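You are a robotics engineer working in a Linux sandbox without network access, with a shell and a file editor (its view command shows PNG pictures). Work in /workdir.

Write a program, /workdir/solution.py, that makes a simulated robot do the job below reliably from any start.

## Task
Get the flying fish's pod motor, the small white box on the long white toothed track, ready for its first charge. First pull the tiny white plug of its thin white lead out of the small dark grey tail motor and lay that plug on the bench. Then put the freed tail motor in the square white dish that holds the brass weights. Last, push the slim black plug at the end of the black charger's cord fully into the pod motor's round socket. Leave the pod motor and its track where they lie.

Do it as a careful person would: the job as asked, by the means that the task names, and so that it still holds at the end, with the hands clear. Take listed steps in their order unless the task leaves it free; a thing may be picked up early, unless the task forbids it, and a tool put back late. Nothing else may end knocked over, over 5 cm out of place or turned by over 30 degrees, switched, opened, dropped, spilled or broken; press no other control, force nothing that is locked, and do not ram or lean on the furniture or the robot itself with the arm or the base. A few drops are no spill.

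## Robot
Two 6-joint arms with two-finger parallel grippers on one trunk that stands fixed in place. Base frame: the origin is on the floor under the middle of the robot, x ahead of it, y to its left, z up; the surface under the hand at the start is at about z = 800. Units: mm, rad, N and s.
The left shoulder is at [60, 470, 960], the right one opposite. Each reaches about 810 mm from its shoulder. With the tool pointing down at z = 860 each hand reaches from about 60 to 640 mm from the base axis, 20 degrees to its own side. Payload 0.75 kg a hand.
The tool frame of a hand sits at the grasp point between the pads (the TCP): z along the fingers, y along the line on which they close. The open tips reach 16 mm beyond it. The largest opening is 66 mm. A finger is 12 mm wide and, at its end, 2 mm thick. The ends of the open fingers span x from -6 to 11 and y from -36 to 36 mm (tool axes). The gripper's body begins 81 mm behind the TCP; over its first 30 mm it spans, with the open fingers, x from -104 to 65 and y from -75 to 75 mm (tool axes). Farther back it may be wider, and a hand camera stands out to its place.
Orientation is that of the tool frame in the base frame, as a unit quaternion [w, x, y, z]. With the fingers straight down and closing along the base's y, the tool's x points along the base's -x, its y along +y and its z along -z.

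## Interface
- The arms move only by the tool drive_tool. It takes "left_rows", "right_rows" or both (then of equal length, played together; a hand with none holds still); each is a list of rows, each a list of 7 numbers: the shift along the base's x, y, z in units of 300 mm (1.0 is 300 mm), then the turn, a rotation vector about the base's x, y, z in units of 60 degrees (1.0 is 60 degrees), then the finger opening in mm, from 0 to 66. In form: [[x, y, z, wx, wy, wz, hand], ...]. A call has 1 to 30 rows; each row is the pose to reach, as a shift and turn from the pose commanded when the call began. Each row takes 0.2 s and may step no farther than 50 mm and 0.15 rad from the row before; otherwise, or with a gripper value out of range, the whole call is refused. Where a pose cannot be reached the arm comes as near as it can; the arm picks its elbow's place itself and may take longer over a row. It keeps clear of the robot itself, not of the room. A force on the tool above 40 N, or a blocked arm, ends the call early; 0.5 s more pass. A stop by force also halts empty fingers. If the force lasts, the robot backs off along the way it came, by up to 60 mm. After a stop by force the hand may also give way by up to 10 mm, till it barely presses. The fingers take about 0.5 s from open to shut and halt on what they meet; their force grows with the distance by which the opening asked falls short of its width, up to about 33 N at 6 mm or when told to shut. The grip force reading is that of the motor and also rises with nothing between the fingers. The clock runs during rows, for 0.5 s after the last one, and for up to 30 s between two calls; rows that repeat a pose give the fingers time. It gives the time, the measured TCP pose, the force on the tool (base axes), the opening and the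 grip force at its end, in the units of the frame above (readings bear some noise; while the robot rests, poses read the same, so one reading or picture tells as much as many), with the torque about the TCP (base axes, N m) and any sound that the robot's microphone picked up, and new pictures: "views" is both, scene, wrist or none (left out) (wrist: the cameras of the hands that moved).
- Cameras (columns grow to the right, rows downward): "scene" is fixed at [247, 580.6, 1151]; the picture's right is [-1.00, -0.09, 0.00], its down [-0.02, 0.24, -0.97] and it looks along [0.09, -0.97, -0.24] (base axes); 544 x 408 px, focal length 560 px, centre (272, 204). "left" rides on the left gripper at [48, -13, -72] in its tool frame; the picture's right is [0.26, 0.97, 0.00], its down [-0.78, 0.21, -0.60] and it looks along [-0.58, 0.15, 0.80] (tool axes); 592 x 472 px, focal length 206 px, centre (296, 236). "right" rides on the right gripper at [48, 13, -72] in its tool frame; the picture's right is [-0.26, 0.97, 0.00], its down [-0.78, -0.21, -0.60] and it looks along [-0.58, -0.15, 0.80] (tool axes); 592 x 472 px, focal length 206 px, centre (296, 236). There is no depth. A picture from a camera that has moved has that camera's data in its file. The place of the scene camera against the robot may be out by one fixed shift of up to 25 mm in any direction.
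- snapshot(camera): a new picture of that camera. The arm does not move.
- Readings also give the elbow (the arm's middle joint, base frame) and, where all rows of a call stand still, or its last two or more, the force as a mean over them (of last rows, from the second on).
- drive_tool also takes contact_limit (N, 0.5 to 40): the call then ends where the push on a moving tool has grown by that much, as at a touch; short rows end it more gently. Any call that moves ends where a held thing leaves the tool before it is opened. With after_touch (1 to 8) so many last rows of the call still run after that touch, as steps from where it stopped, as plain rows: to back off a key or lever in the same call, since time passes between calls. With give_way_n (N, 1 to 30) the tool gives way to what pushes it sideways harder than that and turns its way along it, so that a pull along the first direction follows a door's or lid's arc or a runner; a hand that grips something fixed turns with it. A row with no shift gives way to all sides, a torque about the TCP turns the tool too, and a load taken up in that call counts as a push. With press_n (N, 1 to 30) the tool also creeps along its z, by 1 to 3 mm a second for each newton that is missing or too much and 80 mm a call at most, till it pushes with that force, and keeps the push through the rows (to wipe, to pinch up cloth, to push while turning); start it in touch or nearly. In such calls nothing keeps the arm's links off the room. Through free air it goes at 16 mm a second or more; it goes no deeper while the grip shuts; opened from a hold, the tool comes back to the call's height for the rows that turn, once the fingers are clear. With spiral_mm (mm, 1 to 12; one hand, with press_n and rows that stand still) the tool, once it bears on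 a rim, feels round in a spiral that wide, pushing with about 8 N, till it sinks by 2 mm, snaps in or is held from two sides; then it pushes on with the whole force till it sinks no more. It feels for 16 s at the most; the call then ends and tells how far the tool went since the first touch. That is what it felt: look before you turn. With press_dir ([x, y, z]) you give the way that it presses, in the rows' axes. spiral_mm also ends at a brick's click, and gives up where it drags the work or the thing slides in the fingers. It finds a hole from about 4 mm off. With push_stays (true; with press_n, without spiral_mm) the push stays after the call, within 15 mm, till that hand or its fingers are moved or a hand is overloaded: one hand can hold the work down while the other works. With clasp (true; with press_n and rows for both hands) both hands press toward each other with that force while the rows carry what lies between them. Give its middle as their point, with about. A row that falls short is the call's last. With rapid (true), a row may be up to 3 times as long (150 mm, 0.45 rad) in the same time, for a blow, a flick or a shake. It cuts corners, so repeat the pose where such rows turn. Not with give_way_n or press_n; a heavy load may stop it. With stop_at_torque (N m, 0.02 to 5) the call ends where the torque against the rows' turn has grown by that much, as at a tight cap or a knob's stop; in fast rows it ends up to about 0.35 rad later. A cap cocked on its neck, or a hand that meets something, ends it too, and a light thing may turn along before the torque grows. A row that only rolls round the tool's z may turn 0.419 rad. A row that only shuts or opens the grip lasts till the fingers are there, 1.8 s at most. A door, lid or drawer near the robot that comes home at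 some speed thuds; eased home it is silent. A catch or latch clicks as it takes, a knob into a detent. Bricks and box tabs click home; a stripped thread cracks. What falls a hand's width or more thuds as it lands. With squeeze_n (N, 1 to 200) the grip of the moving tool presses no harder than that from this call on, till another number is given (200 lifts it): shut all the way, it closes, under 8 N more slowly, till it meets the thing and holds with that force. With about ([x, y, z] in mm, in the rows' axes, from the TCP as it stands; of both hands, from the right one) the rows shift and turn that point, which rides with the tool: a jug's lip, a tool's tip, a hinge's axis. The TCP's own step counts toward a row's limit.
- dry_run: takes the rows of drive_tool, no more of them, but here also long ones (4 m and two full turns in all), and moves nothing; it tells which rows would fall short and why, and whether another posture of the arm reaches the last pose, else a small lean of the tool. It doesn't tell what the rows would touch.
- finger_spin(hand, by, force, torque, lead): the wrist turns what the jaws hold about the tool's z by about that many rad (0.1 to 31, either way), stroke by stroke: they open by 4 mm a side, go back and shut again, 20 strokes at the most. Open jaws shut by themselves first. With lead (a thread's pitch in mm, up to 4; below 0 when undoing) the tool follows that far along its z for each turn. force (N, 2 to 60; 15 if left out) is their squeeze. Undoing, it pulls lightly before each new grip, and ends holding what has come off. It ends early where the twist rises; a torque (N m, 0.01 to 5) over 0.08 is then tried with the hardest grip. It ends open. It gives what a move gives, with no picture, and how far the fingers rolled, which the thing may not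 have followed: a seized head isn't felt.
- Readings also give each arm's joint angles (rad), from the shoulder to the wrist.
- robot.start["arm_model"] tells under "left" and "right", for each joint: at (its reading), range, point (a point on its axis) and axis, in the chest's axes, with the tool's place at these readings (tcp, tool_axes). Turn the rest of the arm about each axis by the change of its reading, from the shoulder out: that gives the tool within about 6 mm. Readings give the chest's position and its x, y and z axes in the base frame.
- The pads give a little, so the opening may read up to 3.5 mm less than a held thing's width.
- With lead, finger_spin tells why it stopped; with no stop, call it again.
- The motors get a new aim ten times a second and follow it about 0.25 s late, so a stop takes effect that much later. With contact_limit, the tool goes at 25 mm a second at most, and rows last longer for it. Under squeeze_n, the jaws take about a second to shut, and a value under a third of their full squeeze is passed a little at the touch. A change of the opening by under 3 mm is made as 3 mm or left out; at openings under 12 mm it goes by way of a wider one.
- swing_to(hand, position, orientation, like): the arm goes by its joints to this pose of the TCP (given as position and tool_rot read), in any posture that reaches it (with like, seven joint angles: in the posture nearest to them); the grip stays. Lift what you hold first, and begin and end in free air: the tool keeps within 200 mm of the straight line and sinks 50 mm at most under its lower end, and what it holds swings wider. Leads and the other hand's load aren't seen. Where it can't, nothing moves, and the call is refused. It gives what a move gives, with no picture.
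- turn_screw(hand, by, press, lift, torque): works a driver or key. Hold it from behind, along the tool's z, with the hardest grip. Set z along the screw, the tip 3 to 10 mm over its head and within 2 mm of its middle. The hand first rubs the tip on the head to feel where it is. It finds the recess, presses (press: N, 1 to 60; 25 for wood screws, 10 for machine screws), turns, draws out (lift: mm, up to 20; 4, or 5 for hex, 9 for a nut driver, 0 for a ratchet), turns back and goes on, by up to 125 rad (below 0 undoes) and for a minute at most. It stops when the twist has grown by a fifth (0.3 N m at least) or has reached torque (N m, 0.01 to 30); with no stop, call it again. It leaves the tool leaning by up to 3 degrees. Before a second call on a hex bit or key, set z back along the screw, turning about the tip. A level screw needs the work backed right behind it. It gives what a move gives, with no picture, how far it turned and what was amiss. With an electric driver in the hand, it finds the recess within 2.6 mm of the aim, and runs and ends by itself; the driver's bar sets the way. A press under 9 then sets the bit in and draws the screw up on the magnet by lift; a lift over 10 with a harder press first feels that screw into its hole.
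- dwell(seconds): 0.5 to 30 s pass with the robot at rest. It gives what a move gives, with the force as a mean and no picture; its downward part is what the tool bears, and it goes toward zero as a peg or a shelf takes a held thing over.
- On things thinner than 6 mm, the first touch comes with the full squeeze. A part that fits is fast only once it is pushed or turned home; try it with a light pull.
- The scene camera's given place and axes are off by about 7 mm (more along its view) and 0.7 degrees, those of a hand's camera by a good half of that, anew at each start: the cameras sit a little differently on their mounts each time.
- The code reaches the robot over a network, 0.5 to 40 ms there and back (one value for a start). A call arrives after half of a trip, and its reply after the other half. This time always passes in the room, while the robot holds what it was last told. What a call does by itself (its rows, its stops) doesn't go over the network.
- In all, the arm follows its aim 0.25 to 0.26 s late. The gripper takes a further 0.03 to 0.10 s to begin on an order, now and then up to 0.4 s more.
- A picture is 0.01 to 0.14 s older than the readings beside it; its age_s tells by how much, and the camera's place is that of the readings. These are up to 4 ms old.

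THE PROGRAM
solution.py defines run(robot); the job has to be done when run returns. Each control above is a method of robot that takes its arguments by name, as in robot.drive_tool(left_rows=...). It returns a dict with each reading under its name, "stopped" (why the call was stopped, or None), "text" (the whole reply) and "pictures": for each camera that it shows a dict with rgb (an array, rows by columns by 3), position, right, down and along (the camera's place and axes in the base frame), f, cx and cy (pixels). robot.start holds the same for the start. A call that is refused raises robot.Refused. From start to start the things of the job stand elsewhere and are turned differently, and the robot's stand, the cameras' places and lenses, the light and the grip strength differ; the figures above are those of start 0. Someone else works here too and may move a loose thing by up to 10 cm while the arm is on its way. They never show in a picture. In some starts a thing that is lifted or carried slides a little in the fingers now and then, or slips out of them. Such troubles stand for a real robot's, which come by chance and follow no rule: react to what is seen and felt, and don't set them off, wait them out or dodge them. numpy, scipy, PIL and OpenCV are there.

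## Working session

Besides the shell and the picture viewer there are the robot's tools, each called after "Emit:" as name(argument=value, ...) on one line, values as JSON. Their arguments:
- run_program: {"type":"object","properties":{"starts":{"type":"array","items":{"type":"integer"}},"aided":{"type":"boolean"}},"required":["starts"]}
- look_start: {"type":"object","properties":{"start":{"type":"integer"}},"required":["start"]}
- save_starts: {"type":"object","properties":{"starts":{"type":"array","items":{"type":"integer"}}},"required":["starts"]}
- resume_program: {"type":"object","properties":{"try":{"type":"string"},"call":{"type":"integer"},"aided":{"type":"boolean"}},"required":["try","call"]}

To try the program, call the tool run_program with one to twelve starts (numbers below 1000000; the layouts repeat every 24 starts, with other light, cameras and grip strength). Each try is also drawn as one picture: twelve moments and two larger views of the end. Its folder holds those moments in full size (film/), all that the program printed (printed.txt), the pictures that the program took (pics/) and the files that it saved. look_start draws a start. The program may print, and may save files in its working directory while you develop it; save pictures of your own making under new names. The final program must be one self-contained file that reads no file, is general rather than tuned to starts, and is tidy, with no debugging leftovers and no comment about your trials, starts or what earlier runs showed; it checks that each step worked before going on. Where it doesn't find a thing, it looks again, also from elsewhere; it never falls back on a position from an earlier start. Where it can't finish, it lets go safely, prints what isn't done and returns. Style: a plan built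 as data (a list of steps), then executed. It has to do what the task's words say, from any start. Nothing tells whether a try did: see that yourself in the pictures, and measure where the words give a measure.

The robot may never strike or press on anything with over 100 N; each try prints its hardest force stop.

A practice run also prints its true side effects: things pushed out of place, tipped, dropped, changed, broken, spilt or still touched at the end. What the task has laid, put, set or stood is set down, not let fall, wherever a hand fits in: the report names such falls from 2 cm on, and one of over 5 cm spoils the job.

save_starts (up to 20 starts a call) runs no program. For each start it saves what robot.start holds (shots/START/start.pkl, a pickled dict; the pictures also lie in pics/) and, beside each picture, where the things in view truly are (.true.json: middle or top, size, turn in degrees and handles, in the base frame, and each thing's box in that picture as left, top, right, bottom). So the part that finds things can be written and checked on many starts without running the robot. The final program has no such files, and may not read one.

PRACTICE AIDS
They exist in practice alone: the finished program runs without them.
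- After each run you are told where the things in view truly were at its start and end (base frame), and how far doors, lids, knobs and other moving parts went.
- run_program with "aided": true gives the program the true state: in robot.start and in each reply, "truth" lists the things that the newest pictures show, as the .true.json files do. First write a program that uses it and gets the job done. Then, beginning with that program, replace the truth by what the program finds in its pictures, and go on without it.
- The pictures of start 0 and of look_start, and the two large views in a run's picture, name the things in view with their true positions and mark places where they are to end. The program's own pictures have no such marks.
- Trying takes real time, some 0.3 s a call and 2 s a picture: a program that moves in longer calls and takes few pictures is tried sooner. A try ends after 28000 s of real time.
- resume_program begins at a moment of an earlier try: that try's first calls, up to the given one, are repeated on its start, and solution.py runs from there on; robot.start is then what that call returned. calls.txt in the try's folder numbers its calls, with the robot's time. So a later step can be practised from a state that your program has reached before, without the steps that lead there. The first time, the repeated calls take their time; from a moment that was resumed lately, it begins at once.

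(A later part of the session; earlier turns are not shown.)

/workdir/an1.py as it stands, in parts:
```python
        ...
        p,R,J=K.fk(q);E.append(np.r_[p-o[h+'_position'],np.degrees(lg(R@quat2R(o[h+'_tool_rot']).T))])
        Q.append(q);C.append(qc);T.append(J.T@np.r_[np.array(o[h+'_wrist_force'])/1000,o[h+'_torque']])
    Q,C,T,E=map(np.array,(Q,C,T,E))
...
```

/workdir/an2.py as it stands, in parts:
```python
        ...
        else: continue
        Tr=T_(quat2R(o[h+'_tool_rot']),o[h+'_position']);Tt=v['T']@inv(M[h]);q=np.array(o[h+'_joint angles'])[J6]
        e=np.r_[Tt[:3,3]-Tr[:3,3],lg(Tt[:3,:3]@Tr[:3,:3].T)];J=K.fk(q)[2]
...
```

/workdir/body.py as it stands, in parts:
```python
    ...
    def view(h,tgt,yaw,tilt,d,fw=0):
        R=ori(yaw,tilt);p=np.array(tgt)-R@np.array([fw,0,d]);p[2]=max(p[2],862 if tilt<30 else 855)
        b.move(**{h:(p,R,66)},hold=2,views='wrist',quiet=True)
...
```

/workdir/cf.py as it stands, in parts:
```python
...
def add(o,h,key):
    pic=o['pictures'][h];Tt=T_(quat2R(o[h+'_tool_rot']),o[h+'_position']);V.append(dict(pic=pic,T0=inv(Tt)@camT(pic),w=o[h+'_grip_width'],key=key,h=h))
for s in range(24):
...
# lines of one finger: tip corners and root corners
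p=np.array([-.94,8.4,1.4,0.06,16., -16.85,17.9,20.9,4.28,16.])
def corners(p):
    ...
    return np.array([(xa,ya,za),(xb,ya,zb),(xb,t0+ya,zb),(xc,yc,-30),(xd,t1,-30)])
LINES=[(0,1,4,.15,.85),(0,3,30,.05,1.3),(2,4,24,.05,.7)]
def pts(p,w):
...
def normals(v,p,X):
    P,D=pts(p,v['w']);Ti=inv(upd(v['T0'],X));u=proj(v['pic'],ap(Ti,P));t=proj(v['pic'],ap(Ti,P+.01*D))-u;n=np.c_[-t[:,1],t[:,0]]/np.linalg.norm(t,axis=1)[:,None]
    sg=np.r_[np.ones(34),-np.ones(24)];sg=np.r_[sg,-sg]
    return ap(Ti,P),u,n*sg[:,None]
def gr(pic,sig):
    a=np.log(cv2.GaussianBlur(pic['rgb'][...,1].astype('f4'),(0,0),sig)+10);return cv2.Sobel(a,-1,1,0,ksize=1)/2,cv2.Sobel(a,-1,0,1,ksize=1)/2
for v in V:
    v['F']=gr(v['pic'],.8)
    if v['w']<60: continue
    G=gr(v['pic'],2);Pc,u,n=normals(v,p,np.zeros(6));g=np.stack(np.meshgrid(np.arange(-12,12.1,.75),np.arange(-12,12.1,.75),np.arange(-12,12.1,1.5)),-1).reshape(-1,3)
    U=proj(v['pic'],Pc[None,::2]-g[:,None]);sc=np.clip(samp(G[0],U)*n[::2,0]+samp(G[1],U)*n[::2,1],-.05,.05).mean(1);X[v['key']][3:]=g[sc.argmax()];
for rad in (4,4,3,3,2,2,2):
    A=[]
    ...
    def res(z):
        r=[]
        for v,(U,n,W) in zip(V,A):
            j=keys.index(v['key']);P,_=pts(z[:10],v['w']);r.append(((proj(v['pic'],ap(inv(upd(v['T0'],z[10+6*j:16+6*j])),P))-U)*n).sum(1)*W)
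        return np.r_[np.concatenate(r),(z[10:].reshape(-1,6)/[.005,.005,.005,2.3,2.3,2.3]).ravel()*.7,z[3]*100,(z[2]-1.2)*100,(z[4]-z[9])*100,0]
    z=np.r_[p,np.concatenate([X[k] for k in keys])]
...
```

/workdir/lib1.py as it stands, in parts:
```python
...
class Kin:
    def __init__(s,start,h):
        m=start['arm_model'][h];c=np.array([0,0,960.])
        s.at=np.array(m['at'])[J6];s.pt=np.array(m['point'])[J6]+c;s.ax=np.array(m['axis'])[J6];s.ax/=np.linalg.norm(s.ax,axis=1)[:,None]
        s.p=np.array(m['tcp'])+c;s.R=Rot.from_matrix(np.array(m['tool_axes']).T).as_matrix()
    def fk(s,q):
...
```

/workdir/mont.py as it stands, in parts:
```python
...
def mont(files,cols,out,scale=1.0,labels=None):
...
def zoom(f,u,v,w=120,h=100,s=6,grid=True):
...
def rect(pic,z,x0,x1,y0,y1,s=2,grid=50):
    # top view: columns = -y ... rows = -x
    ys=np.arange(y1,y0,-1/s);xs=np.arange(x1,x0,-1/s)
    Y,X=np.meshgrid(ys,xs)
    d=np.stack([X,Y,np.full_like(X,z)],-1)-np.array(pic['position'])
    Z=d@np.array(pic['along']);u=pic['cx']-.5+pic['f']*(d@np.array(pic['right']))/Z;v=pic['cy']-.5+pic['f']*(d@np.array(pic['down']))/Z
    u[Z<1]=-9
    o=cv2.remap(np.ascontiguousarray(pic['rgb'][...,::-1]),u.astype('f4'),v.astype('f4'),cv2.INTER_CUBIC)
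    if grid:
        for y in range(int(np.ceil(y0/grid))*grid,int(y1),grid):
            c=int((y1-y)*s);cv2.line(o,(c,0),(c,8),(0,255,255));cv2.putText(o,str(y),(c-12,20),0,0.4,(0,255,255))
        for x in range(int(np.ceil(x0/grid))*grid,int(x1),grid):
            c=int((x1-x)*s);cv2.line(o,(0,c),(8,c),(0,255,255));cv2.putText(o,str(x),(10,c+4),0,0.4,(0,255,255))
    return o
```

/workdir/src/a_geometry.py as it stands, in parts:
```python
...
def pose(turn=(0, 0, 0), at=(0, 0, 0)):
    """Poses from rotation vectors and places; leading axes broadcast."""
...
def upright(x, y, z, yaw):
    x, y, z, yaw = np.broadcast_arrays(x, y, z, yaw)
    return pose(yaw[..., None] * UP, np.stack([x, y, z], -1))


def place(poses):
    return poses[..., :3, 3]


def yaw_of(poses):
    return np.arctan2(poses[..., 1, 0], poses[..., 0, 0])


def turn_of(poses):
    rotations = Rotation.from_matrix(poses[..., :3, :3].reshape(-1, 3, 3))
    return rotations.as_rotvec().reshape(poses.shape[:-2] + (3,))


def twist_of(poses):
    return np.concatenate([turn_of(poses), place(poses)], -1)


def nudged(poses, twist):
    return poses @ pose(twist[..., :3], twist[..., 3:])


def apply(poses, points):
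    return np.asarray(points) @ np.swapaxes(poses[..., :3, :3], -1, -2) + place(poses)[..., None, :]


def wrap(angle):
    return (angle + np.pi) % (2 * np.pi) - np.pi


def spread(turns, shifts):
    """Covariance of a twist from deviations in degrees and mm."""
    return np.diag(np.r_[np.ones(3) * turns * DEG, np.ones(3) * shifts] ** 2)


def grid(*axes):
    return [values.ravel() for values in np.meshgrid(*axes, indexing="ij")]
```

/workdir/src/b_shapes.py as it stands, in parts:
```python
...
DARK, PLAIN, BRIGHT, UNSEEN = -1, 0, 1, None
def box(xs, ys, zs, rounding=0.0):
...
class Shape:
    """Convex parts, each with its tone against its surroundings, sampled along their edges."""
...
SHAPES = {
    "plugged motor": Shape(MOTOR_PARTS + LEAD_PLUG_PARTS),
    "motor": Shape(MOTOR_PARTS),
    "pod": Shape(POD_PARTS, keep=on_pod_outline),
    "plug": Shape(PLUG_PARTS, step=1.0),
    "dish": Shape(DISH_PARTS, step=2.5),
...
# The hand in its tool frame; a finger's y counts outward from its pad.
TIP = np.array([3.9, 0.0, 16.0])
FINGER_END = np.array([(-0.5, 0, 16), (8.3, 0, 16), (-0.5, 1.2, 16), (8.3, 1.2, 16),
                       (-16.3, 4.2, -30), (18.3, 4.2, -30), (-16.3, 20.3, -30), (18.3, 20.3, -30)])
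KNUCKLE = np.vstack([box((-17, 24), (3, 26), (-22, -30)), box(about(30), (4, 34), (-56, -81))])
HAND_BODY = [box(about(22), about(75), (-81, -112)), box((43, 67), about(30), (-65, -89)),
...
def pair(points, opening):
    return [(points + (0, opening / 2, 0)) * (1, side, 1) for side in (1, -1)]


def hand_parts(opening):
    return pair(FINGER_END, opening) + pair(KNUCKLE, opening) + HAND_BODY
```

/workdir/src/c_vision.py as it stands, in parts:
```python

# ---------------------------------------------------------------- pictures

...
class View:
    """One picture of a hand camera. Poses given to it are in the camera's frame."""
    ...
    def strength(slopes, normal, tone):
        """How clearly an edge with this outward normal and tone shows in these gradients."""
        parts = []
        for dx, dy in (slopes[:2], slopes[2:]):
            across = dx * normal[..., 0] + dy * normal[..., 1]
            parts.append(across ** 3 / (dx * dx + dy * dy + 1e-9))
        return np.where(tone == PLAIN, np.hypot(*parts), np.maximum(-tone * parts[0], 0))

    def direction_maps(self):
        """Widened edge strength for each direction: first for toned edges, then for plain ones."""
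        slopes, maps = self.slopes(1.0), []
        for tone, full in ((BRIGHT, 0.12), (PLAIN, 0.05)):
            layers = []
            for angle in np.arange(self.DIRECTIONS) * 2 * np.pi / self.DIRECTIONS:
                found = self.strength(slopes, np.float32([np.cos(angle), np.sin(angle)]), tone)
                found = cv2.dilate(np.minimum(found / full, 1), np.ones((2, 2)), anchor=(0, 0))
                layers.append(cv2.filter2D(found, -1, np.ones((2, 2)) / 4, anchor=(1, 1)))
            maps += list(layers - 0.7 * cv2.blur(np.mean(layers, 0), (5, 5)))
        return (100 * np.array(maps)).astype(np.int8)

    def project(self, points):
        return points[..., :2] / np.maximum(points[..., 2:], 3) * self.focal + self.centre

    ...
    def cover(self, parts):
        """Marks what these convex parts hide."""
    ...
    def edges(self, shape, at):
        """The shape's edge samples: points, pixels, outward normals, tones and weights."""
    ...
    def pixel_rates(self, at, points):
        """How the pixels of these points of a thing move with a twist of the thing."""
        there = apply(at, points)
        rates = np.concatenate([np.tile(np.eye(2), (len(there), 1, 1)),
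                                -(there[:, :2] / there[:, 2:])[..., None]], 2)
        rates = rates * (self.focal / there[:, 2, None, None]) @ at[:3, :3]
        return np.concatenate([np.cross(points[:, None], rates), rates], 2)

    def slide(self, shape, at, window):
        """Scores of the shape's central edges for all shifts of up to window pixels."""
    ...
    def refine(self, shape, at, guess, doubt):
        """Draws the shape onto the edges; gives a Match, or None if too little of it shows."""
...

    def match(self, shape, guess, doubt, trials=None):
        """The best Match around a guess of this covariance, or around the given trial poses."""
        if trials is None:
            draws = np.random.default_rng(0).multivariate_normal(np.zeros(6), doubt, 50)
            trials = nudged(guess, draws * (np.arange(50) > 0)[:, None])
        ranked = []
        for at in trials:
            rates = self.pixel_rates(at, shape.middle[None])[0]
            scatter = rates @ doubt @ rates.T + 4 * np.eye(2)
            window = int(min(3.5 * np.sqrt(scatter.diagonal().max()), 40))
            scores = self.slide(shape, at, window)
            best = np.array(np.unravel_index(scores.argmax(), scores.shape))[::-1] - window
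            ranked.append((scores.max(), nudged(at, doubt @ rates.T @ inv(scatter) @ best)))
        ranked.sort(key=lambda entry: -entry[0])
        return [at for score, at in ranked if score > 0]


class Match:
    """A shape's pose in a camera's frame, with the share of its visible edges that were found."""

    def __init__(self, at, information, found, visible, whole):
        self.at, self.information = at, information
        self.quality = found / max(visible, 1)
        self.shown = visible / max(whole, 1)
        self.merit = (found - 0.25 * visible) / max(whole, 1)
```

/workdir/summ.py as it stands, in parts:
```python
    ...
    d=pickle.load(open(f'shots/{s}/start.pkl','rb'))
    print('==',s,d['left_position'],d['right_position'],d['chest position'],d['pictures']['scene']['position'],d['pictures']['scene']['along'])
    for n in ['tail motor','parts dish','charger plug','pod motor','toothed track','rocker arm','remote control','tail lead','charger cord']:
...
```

```bash
cd /workdir && python3 - <<'E'
s=open('src/b_shapes.py').read()
a=s.index("TIP = np.array");b=s.index("KNUCKLE =")
s=s[:a]+'''TIP = np.array([3.9, 0.0, 17.0])
FINGER_END = np.vstack([box((-0.25, 8.05), (0, 1.2), [17]), box((-16.5, 18.3), (4.3, 19.8), [-30])])
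'''+s[b:]
open('src/b_shapes.py','w').write(s)
s=open('src/c_vision.py').read()
a=s.index("    def match(self");b=s.index("class Match")
s=s[:a]+'''    def candidates(self, shape, trials, doubt):
        """The trial poses, each slid to where it fits best within this covariance; best first."""
        ranked = []
        for at in trials:
            rates = self.pixel_rates(at, shape.middle[None])[0]
            scatter = rates @ doubt @ rates.T + 4 * np.eye(2)
            window = int(min(3.5 * np.sqrt(scatter.diagonal().max()), 40))
            scores = self.slide(shape, at, window)
            best = np.array(np.unravel_index(scores.argmax(), scores.shape))[::-1] - window
            ranked.append((scores.max(), nudged(at, doubt @ rates.T @ inv(scatter) @ best)))
        return [at for score, at in sorted(ranked, key=lambda entry: -entry[0]) if score > 0]

    def match(self, shape, guess, doubt):
        """The best Match around a guess of this covariance, or None."""
        draws = np.random.default_rng(0).multivariate_normal(np.zeros(6), 1.5 * doubt, 40)
        starts = [guess] + self.candidates(shape, [guess, *nudged(guess, draws)], doubt)[:3]
        return best_of(self.refine(shape, at, guess, doubt) for at in starts)


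'''+s[b:]+'''
def best_of(matches):
    return max(filter(None, matches), key=lambda match: match.merit, default=None)

'''
open('src/c_vision.py','w').write(s)
E
cat > src/d_arm.py <<'E'

# ---------------------------------------------------------------- arms

JOINTS = [0, 1, 3, 4, 5, 6]
DEAD_BAND = np.array([3, 15, 7, 3, 4, 3]) * 1e-3


def camera_pose(picture):
    axes = np.transpose([picture[name] for name in ("right", "down", "along")])
    return pose(Rotation.from_matrix(axes).as_rotvec(), picture["position"])


class Arm:
    """Kinematics and readings of one arm, and the estimated errors of its joints and camera."""

    def __init__(self, side, start):
        self.side = side
        model = start["arm_model"][side]
        chest = pose(Rotation.from_matrix(np.transpose(start["chest axes"])).as_rotvec(),
                     start["chest position"])
        self.rest = np.array(model["at"])[JOINTS]
        self.limits = np.array(model["range"])[JOINTS]
        self.points = apply(chest, model["point"])[JOINTS]
        self.axes = np.array(model["axis"])[JOINTS] @ chest[:3, :3].T
        self.axes /= norm(self.axes, axis=1)[:, None]
        self.rest_tool = chest @ pose(Rotation.from_matrix(np.transpose(model["tool_axes"])).as_rotvec(),
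                                      model["tcp"])
        self.shoulder = self.points[1]
        self.wrist_length = (place(self.rest_tool) - self.points[4]) @ self.rest_tool[:3, 2]
        self.read(start)
        self.offsets = np.zeros(6)
        self.lag = np.zeros(6)
        self.asked_opening = min(self.opening, 66.0)
        self.mount = inv(self.reading) @ camera_pose(start["pictures"][side])

    def read(self, reply):
        w, x, y, z = reply[self.side + "_tool_rot"]
        self.reading = pose(Rotation.from_quat([x, y, z, w]).as_rotvec(), reply[self.side + "_position"])
        self.joints = self.inverse(self.reading, np.array(reply[self.side + "_joint angles"])[JOINTS])
        self.opening = reply[self.side + "_grip_width"]
        self.force = np.array(reply[self.side + "_wrist_force"])

    @property
    def tool(self):
        return self.forward(self.joints + self.offsets)[0]

    @property
    def camera(self):
        return self.tool @ self.mount

    def forward(self, joints):
        """The tool's pose, and the joints' axes and points on them."""
        chain, axes, points = np.eye(4), [], []
        for index, (axis, point) in enumerate(zip(self.axes, self.points)):
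            turn = pose((joints - self.rest)[..., index, None] * axis)
            turn[..., :3, 3] = point - turn[..., :3, :3] @ point
            chain = chain @ turn
            axes.append(chain[..., :3, :3] @ axis)
            points.append(chain[..., :3, :3] @ point + place(chain))
        return chain @ self.rest_tool, np.stack(axes, -2), np.stack(points, -2)

    def rates(self, at):
        """The twist, in its own frame, of a pose that rides on the tool, per turn of each joint."""
        _, axes, points = self.forward(self.joints + self.offsets)
        return np.hstack([axes @ at[:3, :3], np.cross(axes, place(at) - points) @ at[:3, :3]]).T

    def inverse(self, tools, joints):
        """The joint angles near the given ones that bring the tool nearest to these poses."""
        for _ in range(25):
            there, axes, points = self.forward(joints)
            miss = np.concatenate([200 * turn_of(tools @ inv(there)), place(tools) - place(there)], -1)
            rates = np.concatenate([200 * axes, np.cross(axes, place(there)[..., None, :] - points)], -1)
            normal = rates @ np.swapaxes(rates, -1, -2) + 50 * np.eye(6)
            step = np.linalg.solve(normal, rates @ miss[..., None])[..., 0]
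            joints = joints + step / np.maximum(1, np.abs(step).max(-1, keepdims=True) / 0.4)
            if np.abs(step).max() < 1e-5:
                break
        return joints

    def wrist(self, tools):
        """The wrist's centre as seen from the shoulder."""
        return place(tools) - self.wrist_length * tools[..., :3, 2] - self.shoulder

    def bearing(self, tools):
        wrist = self.wrist(tools)
        return np.arctan2(wrist[..., 1], wrist[..., 0])

    def roll(self, tools):
        """The hand's yaw against the arm's plane; the last joint keeps it from passing a half turn."""
        return wrap(np.arctan2(-tools[..., 0, 1], tools[..., 1, 1]) - self.bearing(tools))

    def posture(self, tools):
        """Joint angles for these poses, with the elbow up and the wrist bent down."""
        seed = np.zeros(tools.shape[:-2] + (6,)) + (0, 0.5, 1.4, 0, 1.0, 0)
        for joint, angle in ((0, self.bearing), (5, self.roll)):
            seed[..., joint] = self.rest[joint] + np.sign(self.axes[joint, 2]) * (
                angle(tools) - angle(self.rest_tool))
        return self.inverse(tools, seed)

E
cat > src/e_world.py <<'E'

# ---------------------------------------------------------------- what is known

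JOINT_PLAY = np.diag((np.array([0.3, 0.3, 0.4, 0.7, 0.7, 0.7]) * DEG) ** 2)
MODEL_ERROR = spread(0.3, 0.3)
FLAT = np.array([0, 0, 1, 1, 1, 0])


def on_surface(turn, slide):
    """Covariance of a thing that stands on a surface."""
    return spread((0.3, 0.3, turn), (slide, slide, 0.3))


class Thing:
    """A thing's shape and its pose: in the base frame, or in the tool frame of the arm that holds it."""

    def __init__(self, name, shape, surface):
        self.name, self.shape, self.surface = name, SHAPES[shape], surface
        self.local = self.holder = None

    @property
    def at(self):
        return self.holder.tool @ self.local if self.holder else self.local

    def parts(self):
        return [apply(self.at, points) for points in self.shape.parts]


class World:
    """Kalman filter over the arms' joint offsets and the things' poses."""

    def __init__(self, arms, things):
        self.arms, self.things = arms, things
        self.slot = {owner: slice(6 * index, 6 * index + 6) for index, owner in enumerate(arms + things)}
        self.covariance = np.eye(6 * len(self.slot)) * (2.2 * DEG) ** 2

    def loosen(self, owner, covariance):
        self.covariance[self.slot[owner], self.slot[owner]] += covariance

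    def assume(self, thing, at, covariance, holder=None):
        """Starts afresh with a thing at this pose in the base frame."""
        thing.holder, thing.local = holder, inv(holder.tool) @ at if holder else at
        self.covariance[self.slot[thing]] = self.covariance[:, self.slot[thing]] = 0
        self.loosen(thing, covariance)

    def expect(self, arm, thing):
        """A thing's pose in an arm's camera, its dependence on the state, and its covariance."""
        rates = np.zeros((6, len(self.covariance)))
        rates[:, self.slot[thing]] = np.eye(6)
        rates[:, self.slot[arm]] = -arm.rates(thing.at)
        if thing.holder:
            rates[:, self.slot[thing.holder]] += thing.holder.rates(thing.at)
        return inv(arm.camera) @ thing.at, rates, rates @ self.covariance @ rates.T + MODEL_ERROR

    def learn(self, arm, thing, match):
        guess, rates, doubt = self.expect(arm, thing)
        gain = self.covariance @ rates.T @ inv(doubt)
        change = gain @ twist_of(inv(guess) @ match.at)
        self.covariance -= gain @ (doubt - inv(inv(doubt) + match.information)) @ gain.T
        self.covariance = (self.covariance + self.covariance.T) / 2
        for other in self.arms:
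            other.offsets = other.offsets + change[self.slot[other]]
        for other in self.known():
            other.local = nudged(other.local, change[self.slot[other]])

    def known(self):
        return [thing for thing in self.things if thing.local is not None]

    def prepare(self, view, arm, thing=None):
        """Marks what the hands and the other held things hide from this arm's camera."""
        parts = [apply(other.tool, points) for other in self.arms for points in hand_parts(other.opening)
                 if other is not arm or points[:, 0].max() < 40]
        parts += [points for other in self.known() if other.holder and other is not thing
                  for points in other.parts()]
        view.cover([apply(inv(arm.camera), points) for points in parts])

    def track(self, view, arm, thing):
        """Matches a thing near where it is expected."""
        self.prepare(view, arm, thing)
        guess, _, doubt = self.expect(arm, thing)
        return view.match(thing.shape, guess, doubt)

    def search(self, view, arm, thing, region, turns):
        """The best match of a thing standing anywhere in a region (x range, y range) at these yaws."""
        self.prepare(view, arm, thing)
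        eye = inv(arm.camera)
        tile = np.clip(0.3 * (place(arm.camera)[2] - thing.surface), 30, 90)
        x, y, yaw = grid(*(np.arange(low + tile / 2, high + tile / 2, tile) for low, high in region), turns)
        trials = upright(x, y, thing.surface, yaw)
        there = place(eye @ trials)
        inside = np.all(np.abs(view.project(there) - view.centre) < view.centre + 20, 1)
        trials = eye @ trials[inside & (norm(there, axis=1) < 450)]
        matches = []
        for at in view.candidates(thing.shape, trials, on_surface(0, tile / 5))[:12]:
            rates = arm.rates(arm.camera @ at)
            doubt = rates @ self.covariance[self.slot[arm], self.slot[arm]] @ rates.T + on_surface(20, 30)
            matches.append(view.refine(thing.shape, at, at, doubt))
        return best_of(matches)

    def adopt(self, arm, thing, match):
        """Takes over a match of a thing whose place was not known."""
        found = arm.camera @ match.at
        self.assume(thing, upright(*place(found)[:2], thing.surface, yaw_of(found)), on_surface(30, 50))
        self.learn(arm, thing, match)


def calibrate_mount(view, arm):
    """Finds from the outline of the open fingers where the camera sits; tells how well they matched."""
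    fingers = Shape([(points, DARK) for points in pair(FINGER_END, arm.opening)], step=0.7, creases=False,
                    keep=lambda x, y, z: z > (-15 if x > 0 else -29))
    view.cover([])
    match = view.match(fingers, inv(arm.mount), spread(0.3, (3.5, 3.0, 4.0)))
    return match

E
cat > build.sh <<'E'
#!/bin/bash
cd /workdir; cat src/[a-y]_*.py > core.py
E
chmod +x build.sh; ./build.sh
cat > dbgv.py <<'E'
from core import *
from mont import mont,zoom
import pickle,time,json
np.set_printoptions(precision=2,suppress=True,linewidth=200)
def overlay(view,items,centre=None,w=140,h=110,s=4,mask=True):
    im=view.rgb[...,::-1].astype('u1').copy()
    if centre is None: o=im;s=1;off=np.zeros(2)
    else: o=zoom(im,centre[0],centre[1],w,h,s,False);off=np.array([int(centre[0]-w/2),int(centre[1]-h/2)])
    if mask:
        for c in cv2.findContours(view.free.astype('u1'),cv2.RETR_LIST,cv2.CHAIN_APPROX_SIMPLE)[0]: cv2.polylines(o,[((c-off)*s).astype('i4')],True,(255,0,255),1)
    for shape,at in items:
        _,px,n,t,wt=view.edges(shape,at)
        for p,tt,ww in zip((px-off)*s+(s-1)/2,t,wt):
            if ww>0 and abs(p).max()<5000: cv2.circle(o,(int(p[0]*8),int(p[1]*8)),5 if s>2 else 3,{0:(0,255,0),1:(0,0,255),-1:(0,255,255)}[tt],-1,cv2.LINE_AA,3)
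    return o
E
cat > t1.py <<'E'
from dbgv import *
X=pickle.load(open('mounts.pkl','rb'));out=[]
for s in range(24):
    o=pickle.load(open(f'shots/{s}/start.pkl','rb'))
    for h in('left','right'):
        arm=Arm(h,o);t=time.time();v=View(o['pictures'][h]);t1=time.time();m=calibrate_mount(v,arm);x=twist_of(inv(arm.mount)@inv(m.at))
        ref=nudged(arm.mount,X[s,h]);d=apply(m.at,[TIP])-apply(inv(ref),[TIP])
        print(s,h[0],'q %.2f'%m.quality,d[0],end=' | ' if h=='left' else '\n')
print(t1-t,time.time()-t1,arm.wrist_length,arm.shoulder,arm.limits,arm.axes)
print(arm.posture(arm.reading),arm.joints,o['right_joint angles'])
E
python3 t1.py
```

```text
0 l q 0.87 [ 0.22 -0.69  0.1 ] | 0 r q 0.85 [ 0.41 -0.69  0.27]
1 l q 0.86 [-0.08 -0.22  0.44] | 1 r q 0.87 [-0.03 -0.23  0.38]
2 l q 0.86 [-0.06 -0.24  0.42] | 2 r q 0.86 [-0.02 -0.2   0.37]
3 l q 0.86 [-0.09 -0.17  0.4 ] | 3 r q 0.86 [-0.01 -0.2   0.35]
4 l q 0.88 [-0.07 -0.2   0.4 ] | 4 r q 0.85 [-0.04 -0.13  0.28]
5 l q 0.83 [-0.08 -0.11  0.44] | 5 r q 0.82 [-0.03 -0.11  0.23]
6 l q 0.87 [-0.04 -0.16  0.23] | 6 r q 0.87 [-0.02 -0.18  0.48]
7 l q 0.87 [-0.08 -0.21  0.54] | 7 r q 0.88 [ 0.02 -0.16  0.4 ]
8 l q 0.88 [-0.04 -0.2   0.38] | 8 r q 0.88 [-2.6  -2.27  7.89]
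9 l q 0.87 [-0.03 -0.23  0.44] | 9 r q 0.81 [-2.47 -1.91  7.31]
10 l q 0.87 [-0.12 -0.25  0.58] | 10 r q 0.84 [-2.63 -2.18  8.11]
11 l q 0.88 [-0.08 -0.21  0.41] | 11 r q 0.88 [-0.   -0.18  0.36]
12 l q 0.86 [-0.08 -0.24  0.47] | 12 r q 0.87 [ 0.   -0.23  0.52]
13 l q 0.84 [-0.05 -0.23  0.33] | 13 r q 0.85 [ 0.07 -0.18  0.3 ]
14 l q 0.87 [-0.06 -0.21  0.49] | 14 r q 0.87 [-0.   -0.16  0.43]
15 l q 0.87 [-0.08 -0.13  0.34] | 15 r q 0.87 [ 0.01 -0.15  0.25]
16 l q 0.81 [-0.17 -0.26  0.58] | 16 r q 0.86 [-0.   -0.19  0.42]
17 l q 0.87 [-0.11 -0.35  0.64] | 17 r q 0.88 [-0.02 -0.17  0.32]
18 l q 0.84 [-0.12 -0.19  0.35] | 18 r q 0.84 [ 0.03 -0.2   0.53]
19 l q 0.86 [-0.08 -0.24  0.42] | 19 r q 0.87 [-0.01 -0.13  0.31]
20 l q 0.84 [-0.08 -0.07  0.3 ] | 20 r q 0.82 [ 0.01 -0.14  0.27]
21 l q 0.87 [-0.04 -0.18  0.35] | 21 r q 0.86 [-2.64 -2.48  9.3 ]
22 l q 0.86 [-0.03 -0.26  0.59] | 22 r q 0.80 [-0.06 -0.04  0.07]
23 l q 0.86 [-0.04 -0.13  0.3 ] | 23 r q 0.84 [-2.46 -2.01  7.49]
1.1192245483398438 0.07483577728271484 199.7091125996212 [  60.  -470.1  960. ] [[-3.05  3.05]
 [-1.82  1.22]
 [ 0.03  3.11]
 [-3.05  3.05]
 [-1.83  2.2 ]
 [-3.05  3.05]] [[ 0.    0.    1.  ]
 [-0.76  0.65  0.  ]
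 [-0.76  0.65  0.  ]
 [ 0.64  0.75  0.16]
 [-0.76  0.65  0.  ]
 [-0.01 -0.01 -1.  ]]
[0.86 0.02 1.39 0.   1.74 0.86] [0.86 0.02 1.39 0.   1.74 0.86] [0.86, 0.019, 0.0, 1.389, 0.002, 1.744, 0.859]
```

```bash
cd /workdir && python3 - <<'E'
s=open('src/c_vision.py').read()
s=s.replace("parts.append(across ** 3 / (dx * dx + dy * dy + 1e-9))","parts.append(across * across * across / (dx * dx + dy * dy + 1e-9))")
s=s.replace("return np.where(tone == PLAIN, np.hypot(*parts), np.maximum(-tone * parts[0], 0))","return np.where(tone == PLAIN, np.sqrt(parts[0] ** 2 + parts[1] ** 2), np.maximum(-tone * parts[0], 0))")
s=s.replace("np.ones((2, 2)) / 4","np.full((2, 2), 0.25)")
open('src/c_vision.py','w').write(s)
E
./build.sh; cat > t1.py <<'E'
from dbgv import *
X=pickle.load(open('mounts.pkl','rb'));out=[]
for s in (8,21,0):
    o=pickle.load(open(f'shots/{s}/start.pkl','rb'));h='right'
    arm=Arm(h,o);t=time.time();v=View(o['pictures'][h]);t1=time.time();m=calibrate_mount(v,arm);x=twist_of(inv(arm.mount)@inv(m.at));print(x,X[s,h],t1-t)
    ref=nudged(arm.mount,X[s,h])
    fingers = Shape([(points, DARK) for points in pair(FINGER_END, arm.opening)], step=0.7, creases=False,keep=lambda x, y, z: z > (-15 if x > 0 else -29))
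    out+=[overlay(v,[(fingers,at)],(296,240),280,180,3) for at in (m.at,inv(ref))]
mont(out,2,'v/a.png')
E
python3 t1.py
```

```text
[ 0.   -0.    0.    2.66  6.02 -0.79] [ 0.    0.01 -0.01 -0.96  3.9   7.13] 0.2065296173095703
[-0.   -0.   -0.   -4.93  1.83 -2.87] [ 0.    0.01 -0.02 -8.73 -0.33  6.57] 0.10093545913696289
[-0.    0.   -0.    0.74  3.55 -8.64] [ 0.   -0.   -0.    1.39  3.46 -8.25] 0.0880279541015625
```

View /workdir/v/a.png

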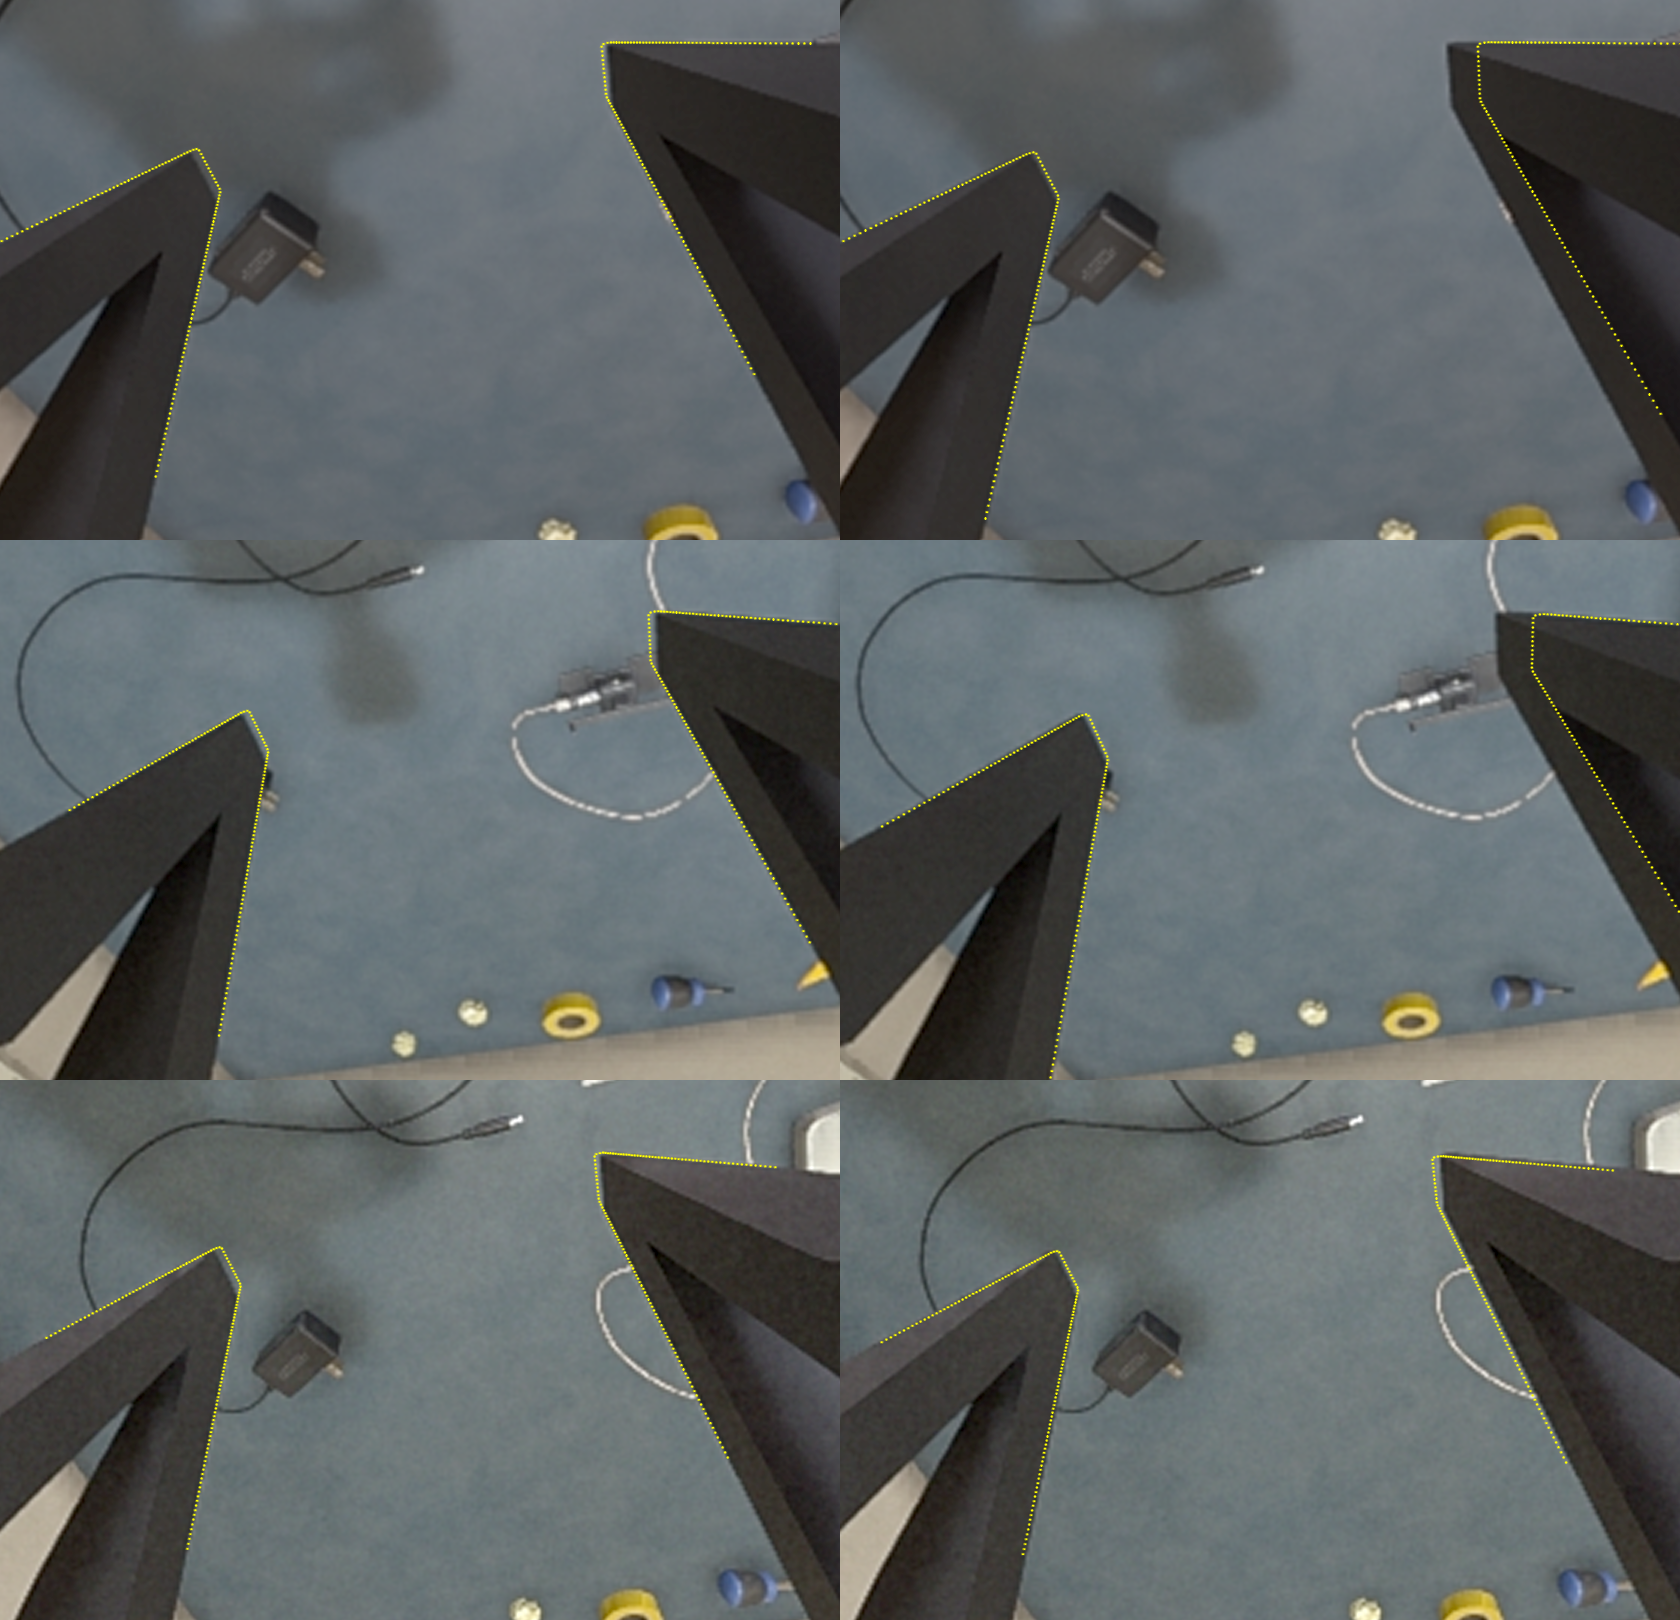

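```bash
cd /workdir && cat > t1.py <<'E'
from dbgv import *
X={}
for s in range(24):
    o=pickle.load(open(f'shots/{s}/start.pkl','rb'))
    for h in('left','right'):
        arm=Arm(h,o);m=calibrate_mount(View(o['pictures'][h]),arm);X[s,h]=twist_of(inv(arm.mount)@inv(m.at))
pickle.dump(X,open('mounts_new.pkl','wb'));x=np.array(list(X.values()));print(x.mean(0),x.std(0))
E
python3 t1.py; python3 - <<'E'
s=open('/workdir/cf.py').read()
s=s.replace("    if v['w']<60: continue\n","    X=pickle.load(open('mounts_new.pkl','rb'));continue\n")
s=s.replace("p=np.array([-.94,8.4,1.4,0.06,16., -16.85,17.9,20.9,4.28,16.])","p=np.array([-.7,8.4,1.2,0.0,15.7, -16.5,18.3,19.8,4.3,15.7])")
s=s.replace("a=np.log(cv2.GaussianBlur(pic['rgb'][...,1].astype('f4'),(0,0),sig)+10)","a=cv2.GaussianBlur(pic['rgb'].mean(2).astype('f4'),(0,0),sig)/70")
s=s.replace("(4,4,3,3,2,2,2)","(4,4,3,3,2,2,2,2,2)").replace("z[3]*100,(z[2]-1.2)*100","z[3]*3,(z[2]-1.2)*3")
s=s.replace("(2,4,24,.05,.7)","(2,4,24,.03,.6)")
open('/workdir/cf.py','w').write(s)
E
python3 cf.py | cut -c1-200
```

```text
[-0.    0.   -0.    0.11  0.43 -1.13] [0.   0.   0.   2.71 2.5  4.21]
4 [ -0.29   8.17   1.02  -0.28  17.45 -16.81  18.43  19.75   4.19  17.45] 0.089
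4 [  0.02   8.     0.98  -0.37  18.05 -16.78  18.41  19.86   4.17  18.05] 0.097
3 [  0.16   7.91   0.97  -0.4   18.32 -16.77  18.35  20.08   4.17  18.32] 0.095
3 [  0.25   7.84   0.99  -0.43  18.53 -16.78  18.33  20.16   4.17  18.53] 0.098
2 [  0.25   7.77   1.03  -0.43  18.69 -16.79  18.28  20.27   4.17  18.69] 0.093
2 [  0.29   7.73   1.05  -0.44  18.79 -16.8   18.27  20.32   4.17  18.79] 0.093
2 [  0.32   7.7    1.05  -0.45  18.88 -16.81  18.25  20.36   4.18  18.88] 0.093
2 [  0.34   7.68   1.05  -0.45  18.95 -16.81  18.25  20.36   4.18  18.95] 0.093
2 [  0.37   7.66   1.05  -0.46  19.02 -16.82  18.25  20.36   4.18  19.02] 0.092
[-0.    0.   -0.08  0.14 -0.    0.  ] [0.17 0.22 0.27 2.69 2.44 4.16]
[[ 0.31 -0.06 -0.42  1.46  1.17  1.32]
 [ 0.03 -0.12 -0.13  1.53  2.92 -7.35]
 [-0.02 -0.08 -0.19  1.44  5.01 -2.25]
 [ 0.17  0.07 -0.15  1.86 -4.78  8.28]]
[66.1, 66.1, 45.1, 45.1, 24.9, 24.9, 8.1, 8.1]
```

```bash
cd /workdir && sed -i 's/sg=np.r_\[np.ones(34),-np.ones(24)\]/sg=np.r_[-np.ones(4),np.ones(30),-np.ones(24)]/' cf.py && python3 cf.py | cut -c1-200
```

```text
4 [ -1.16   8.79   1.43  -0.02  15.05 -16.77  18.33  20.05   4.17  15.05] 0.092
4 [ -1.14   8.8    1.54  -0.04  14.98 -16.74  18.22  20.36   4.15  14.98] 0.093
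3 [ -1.14   8.8    1.56  -0.04  14.98 -16.73  18.14  20.56   4.15  14.98] 0.09
3 [ -1.14   8.79   1.6   -0.05  14.98 -16.73  18.12  20.61   4.15  14.98] 0.09
2 [ -1.15   8.78   1.6   -0.04  15.   -16.73  18.07  20.73   4.15  15.  ] 0.087
2 [ -1.15   8.77   1.62  -0.04  15.   -16.74  18.06  20.75   4.15  15.  ] 0.087
2 [ -1.15   8.77   1.62  -0.04  15.   -16.75  18.05  20.8    4.15  15.  ] 0.087
2 [ -1.15   8.77   1.63  -0.04  15.   -16.75  18.05  20.79   4.16  15.  ] 0.087
2 [ -1.15   8.77   1.63  -0.04  15.01 -16.76  18.04  20.81   4.16  15.01] 0.088
[-0.   -0.   -0.08  0.15 -0.   -0.  ] [0.17 0.21 0.28 2.69 2.46 4.2 ]
[[ 0.29 -0.02 -0.44  1.4   1.16  1.31]
 [ 0.07 -0.19 -0.15  1.64  2.99 -7.39]
 [ 0.03 -0.08 -0.2   1.44  5.07 -2.28]
 [ 0.13  0.08 -0.14  1.84 -4.85  8.29]]
[66.1, 66.1, 45.1, 45.1, 24.9, 24.9, 8.1, 8.1]
```

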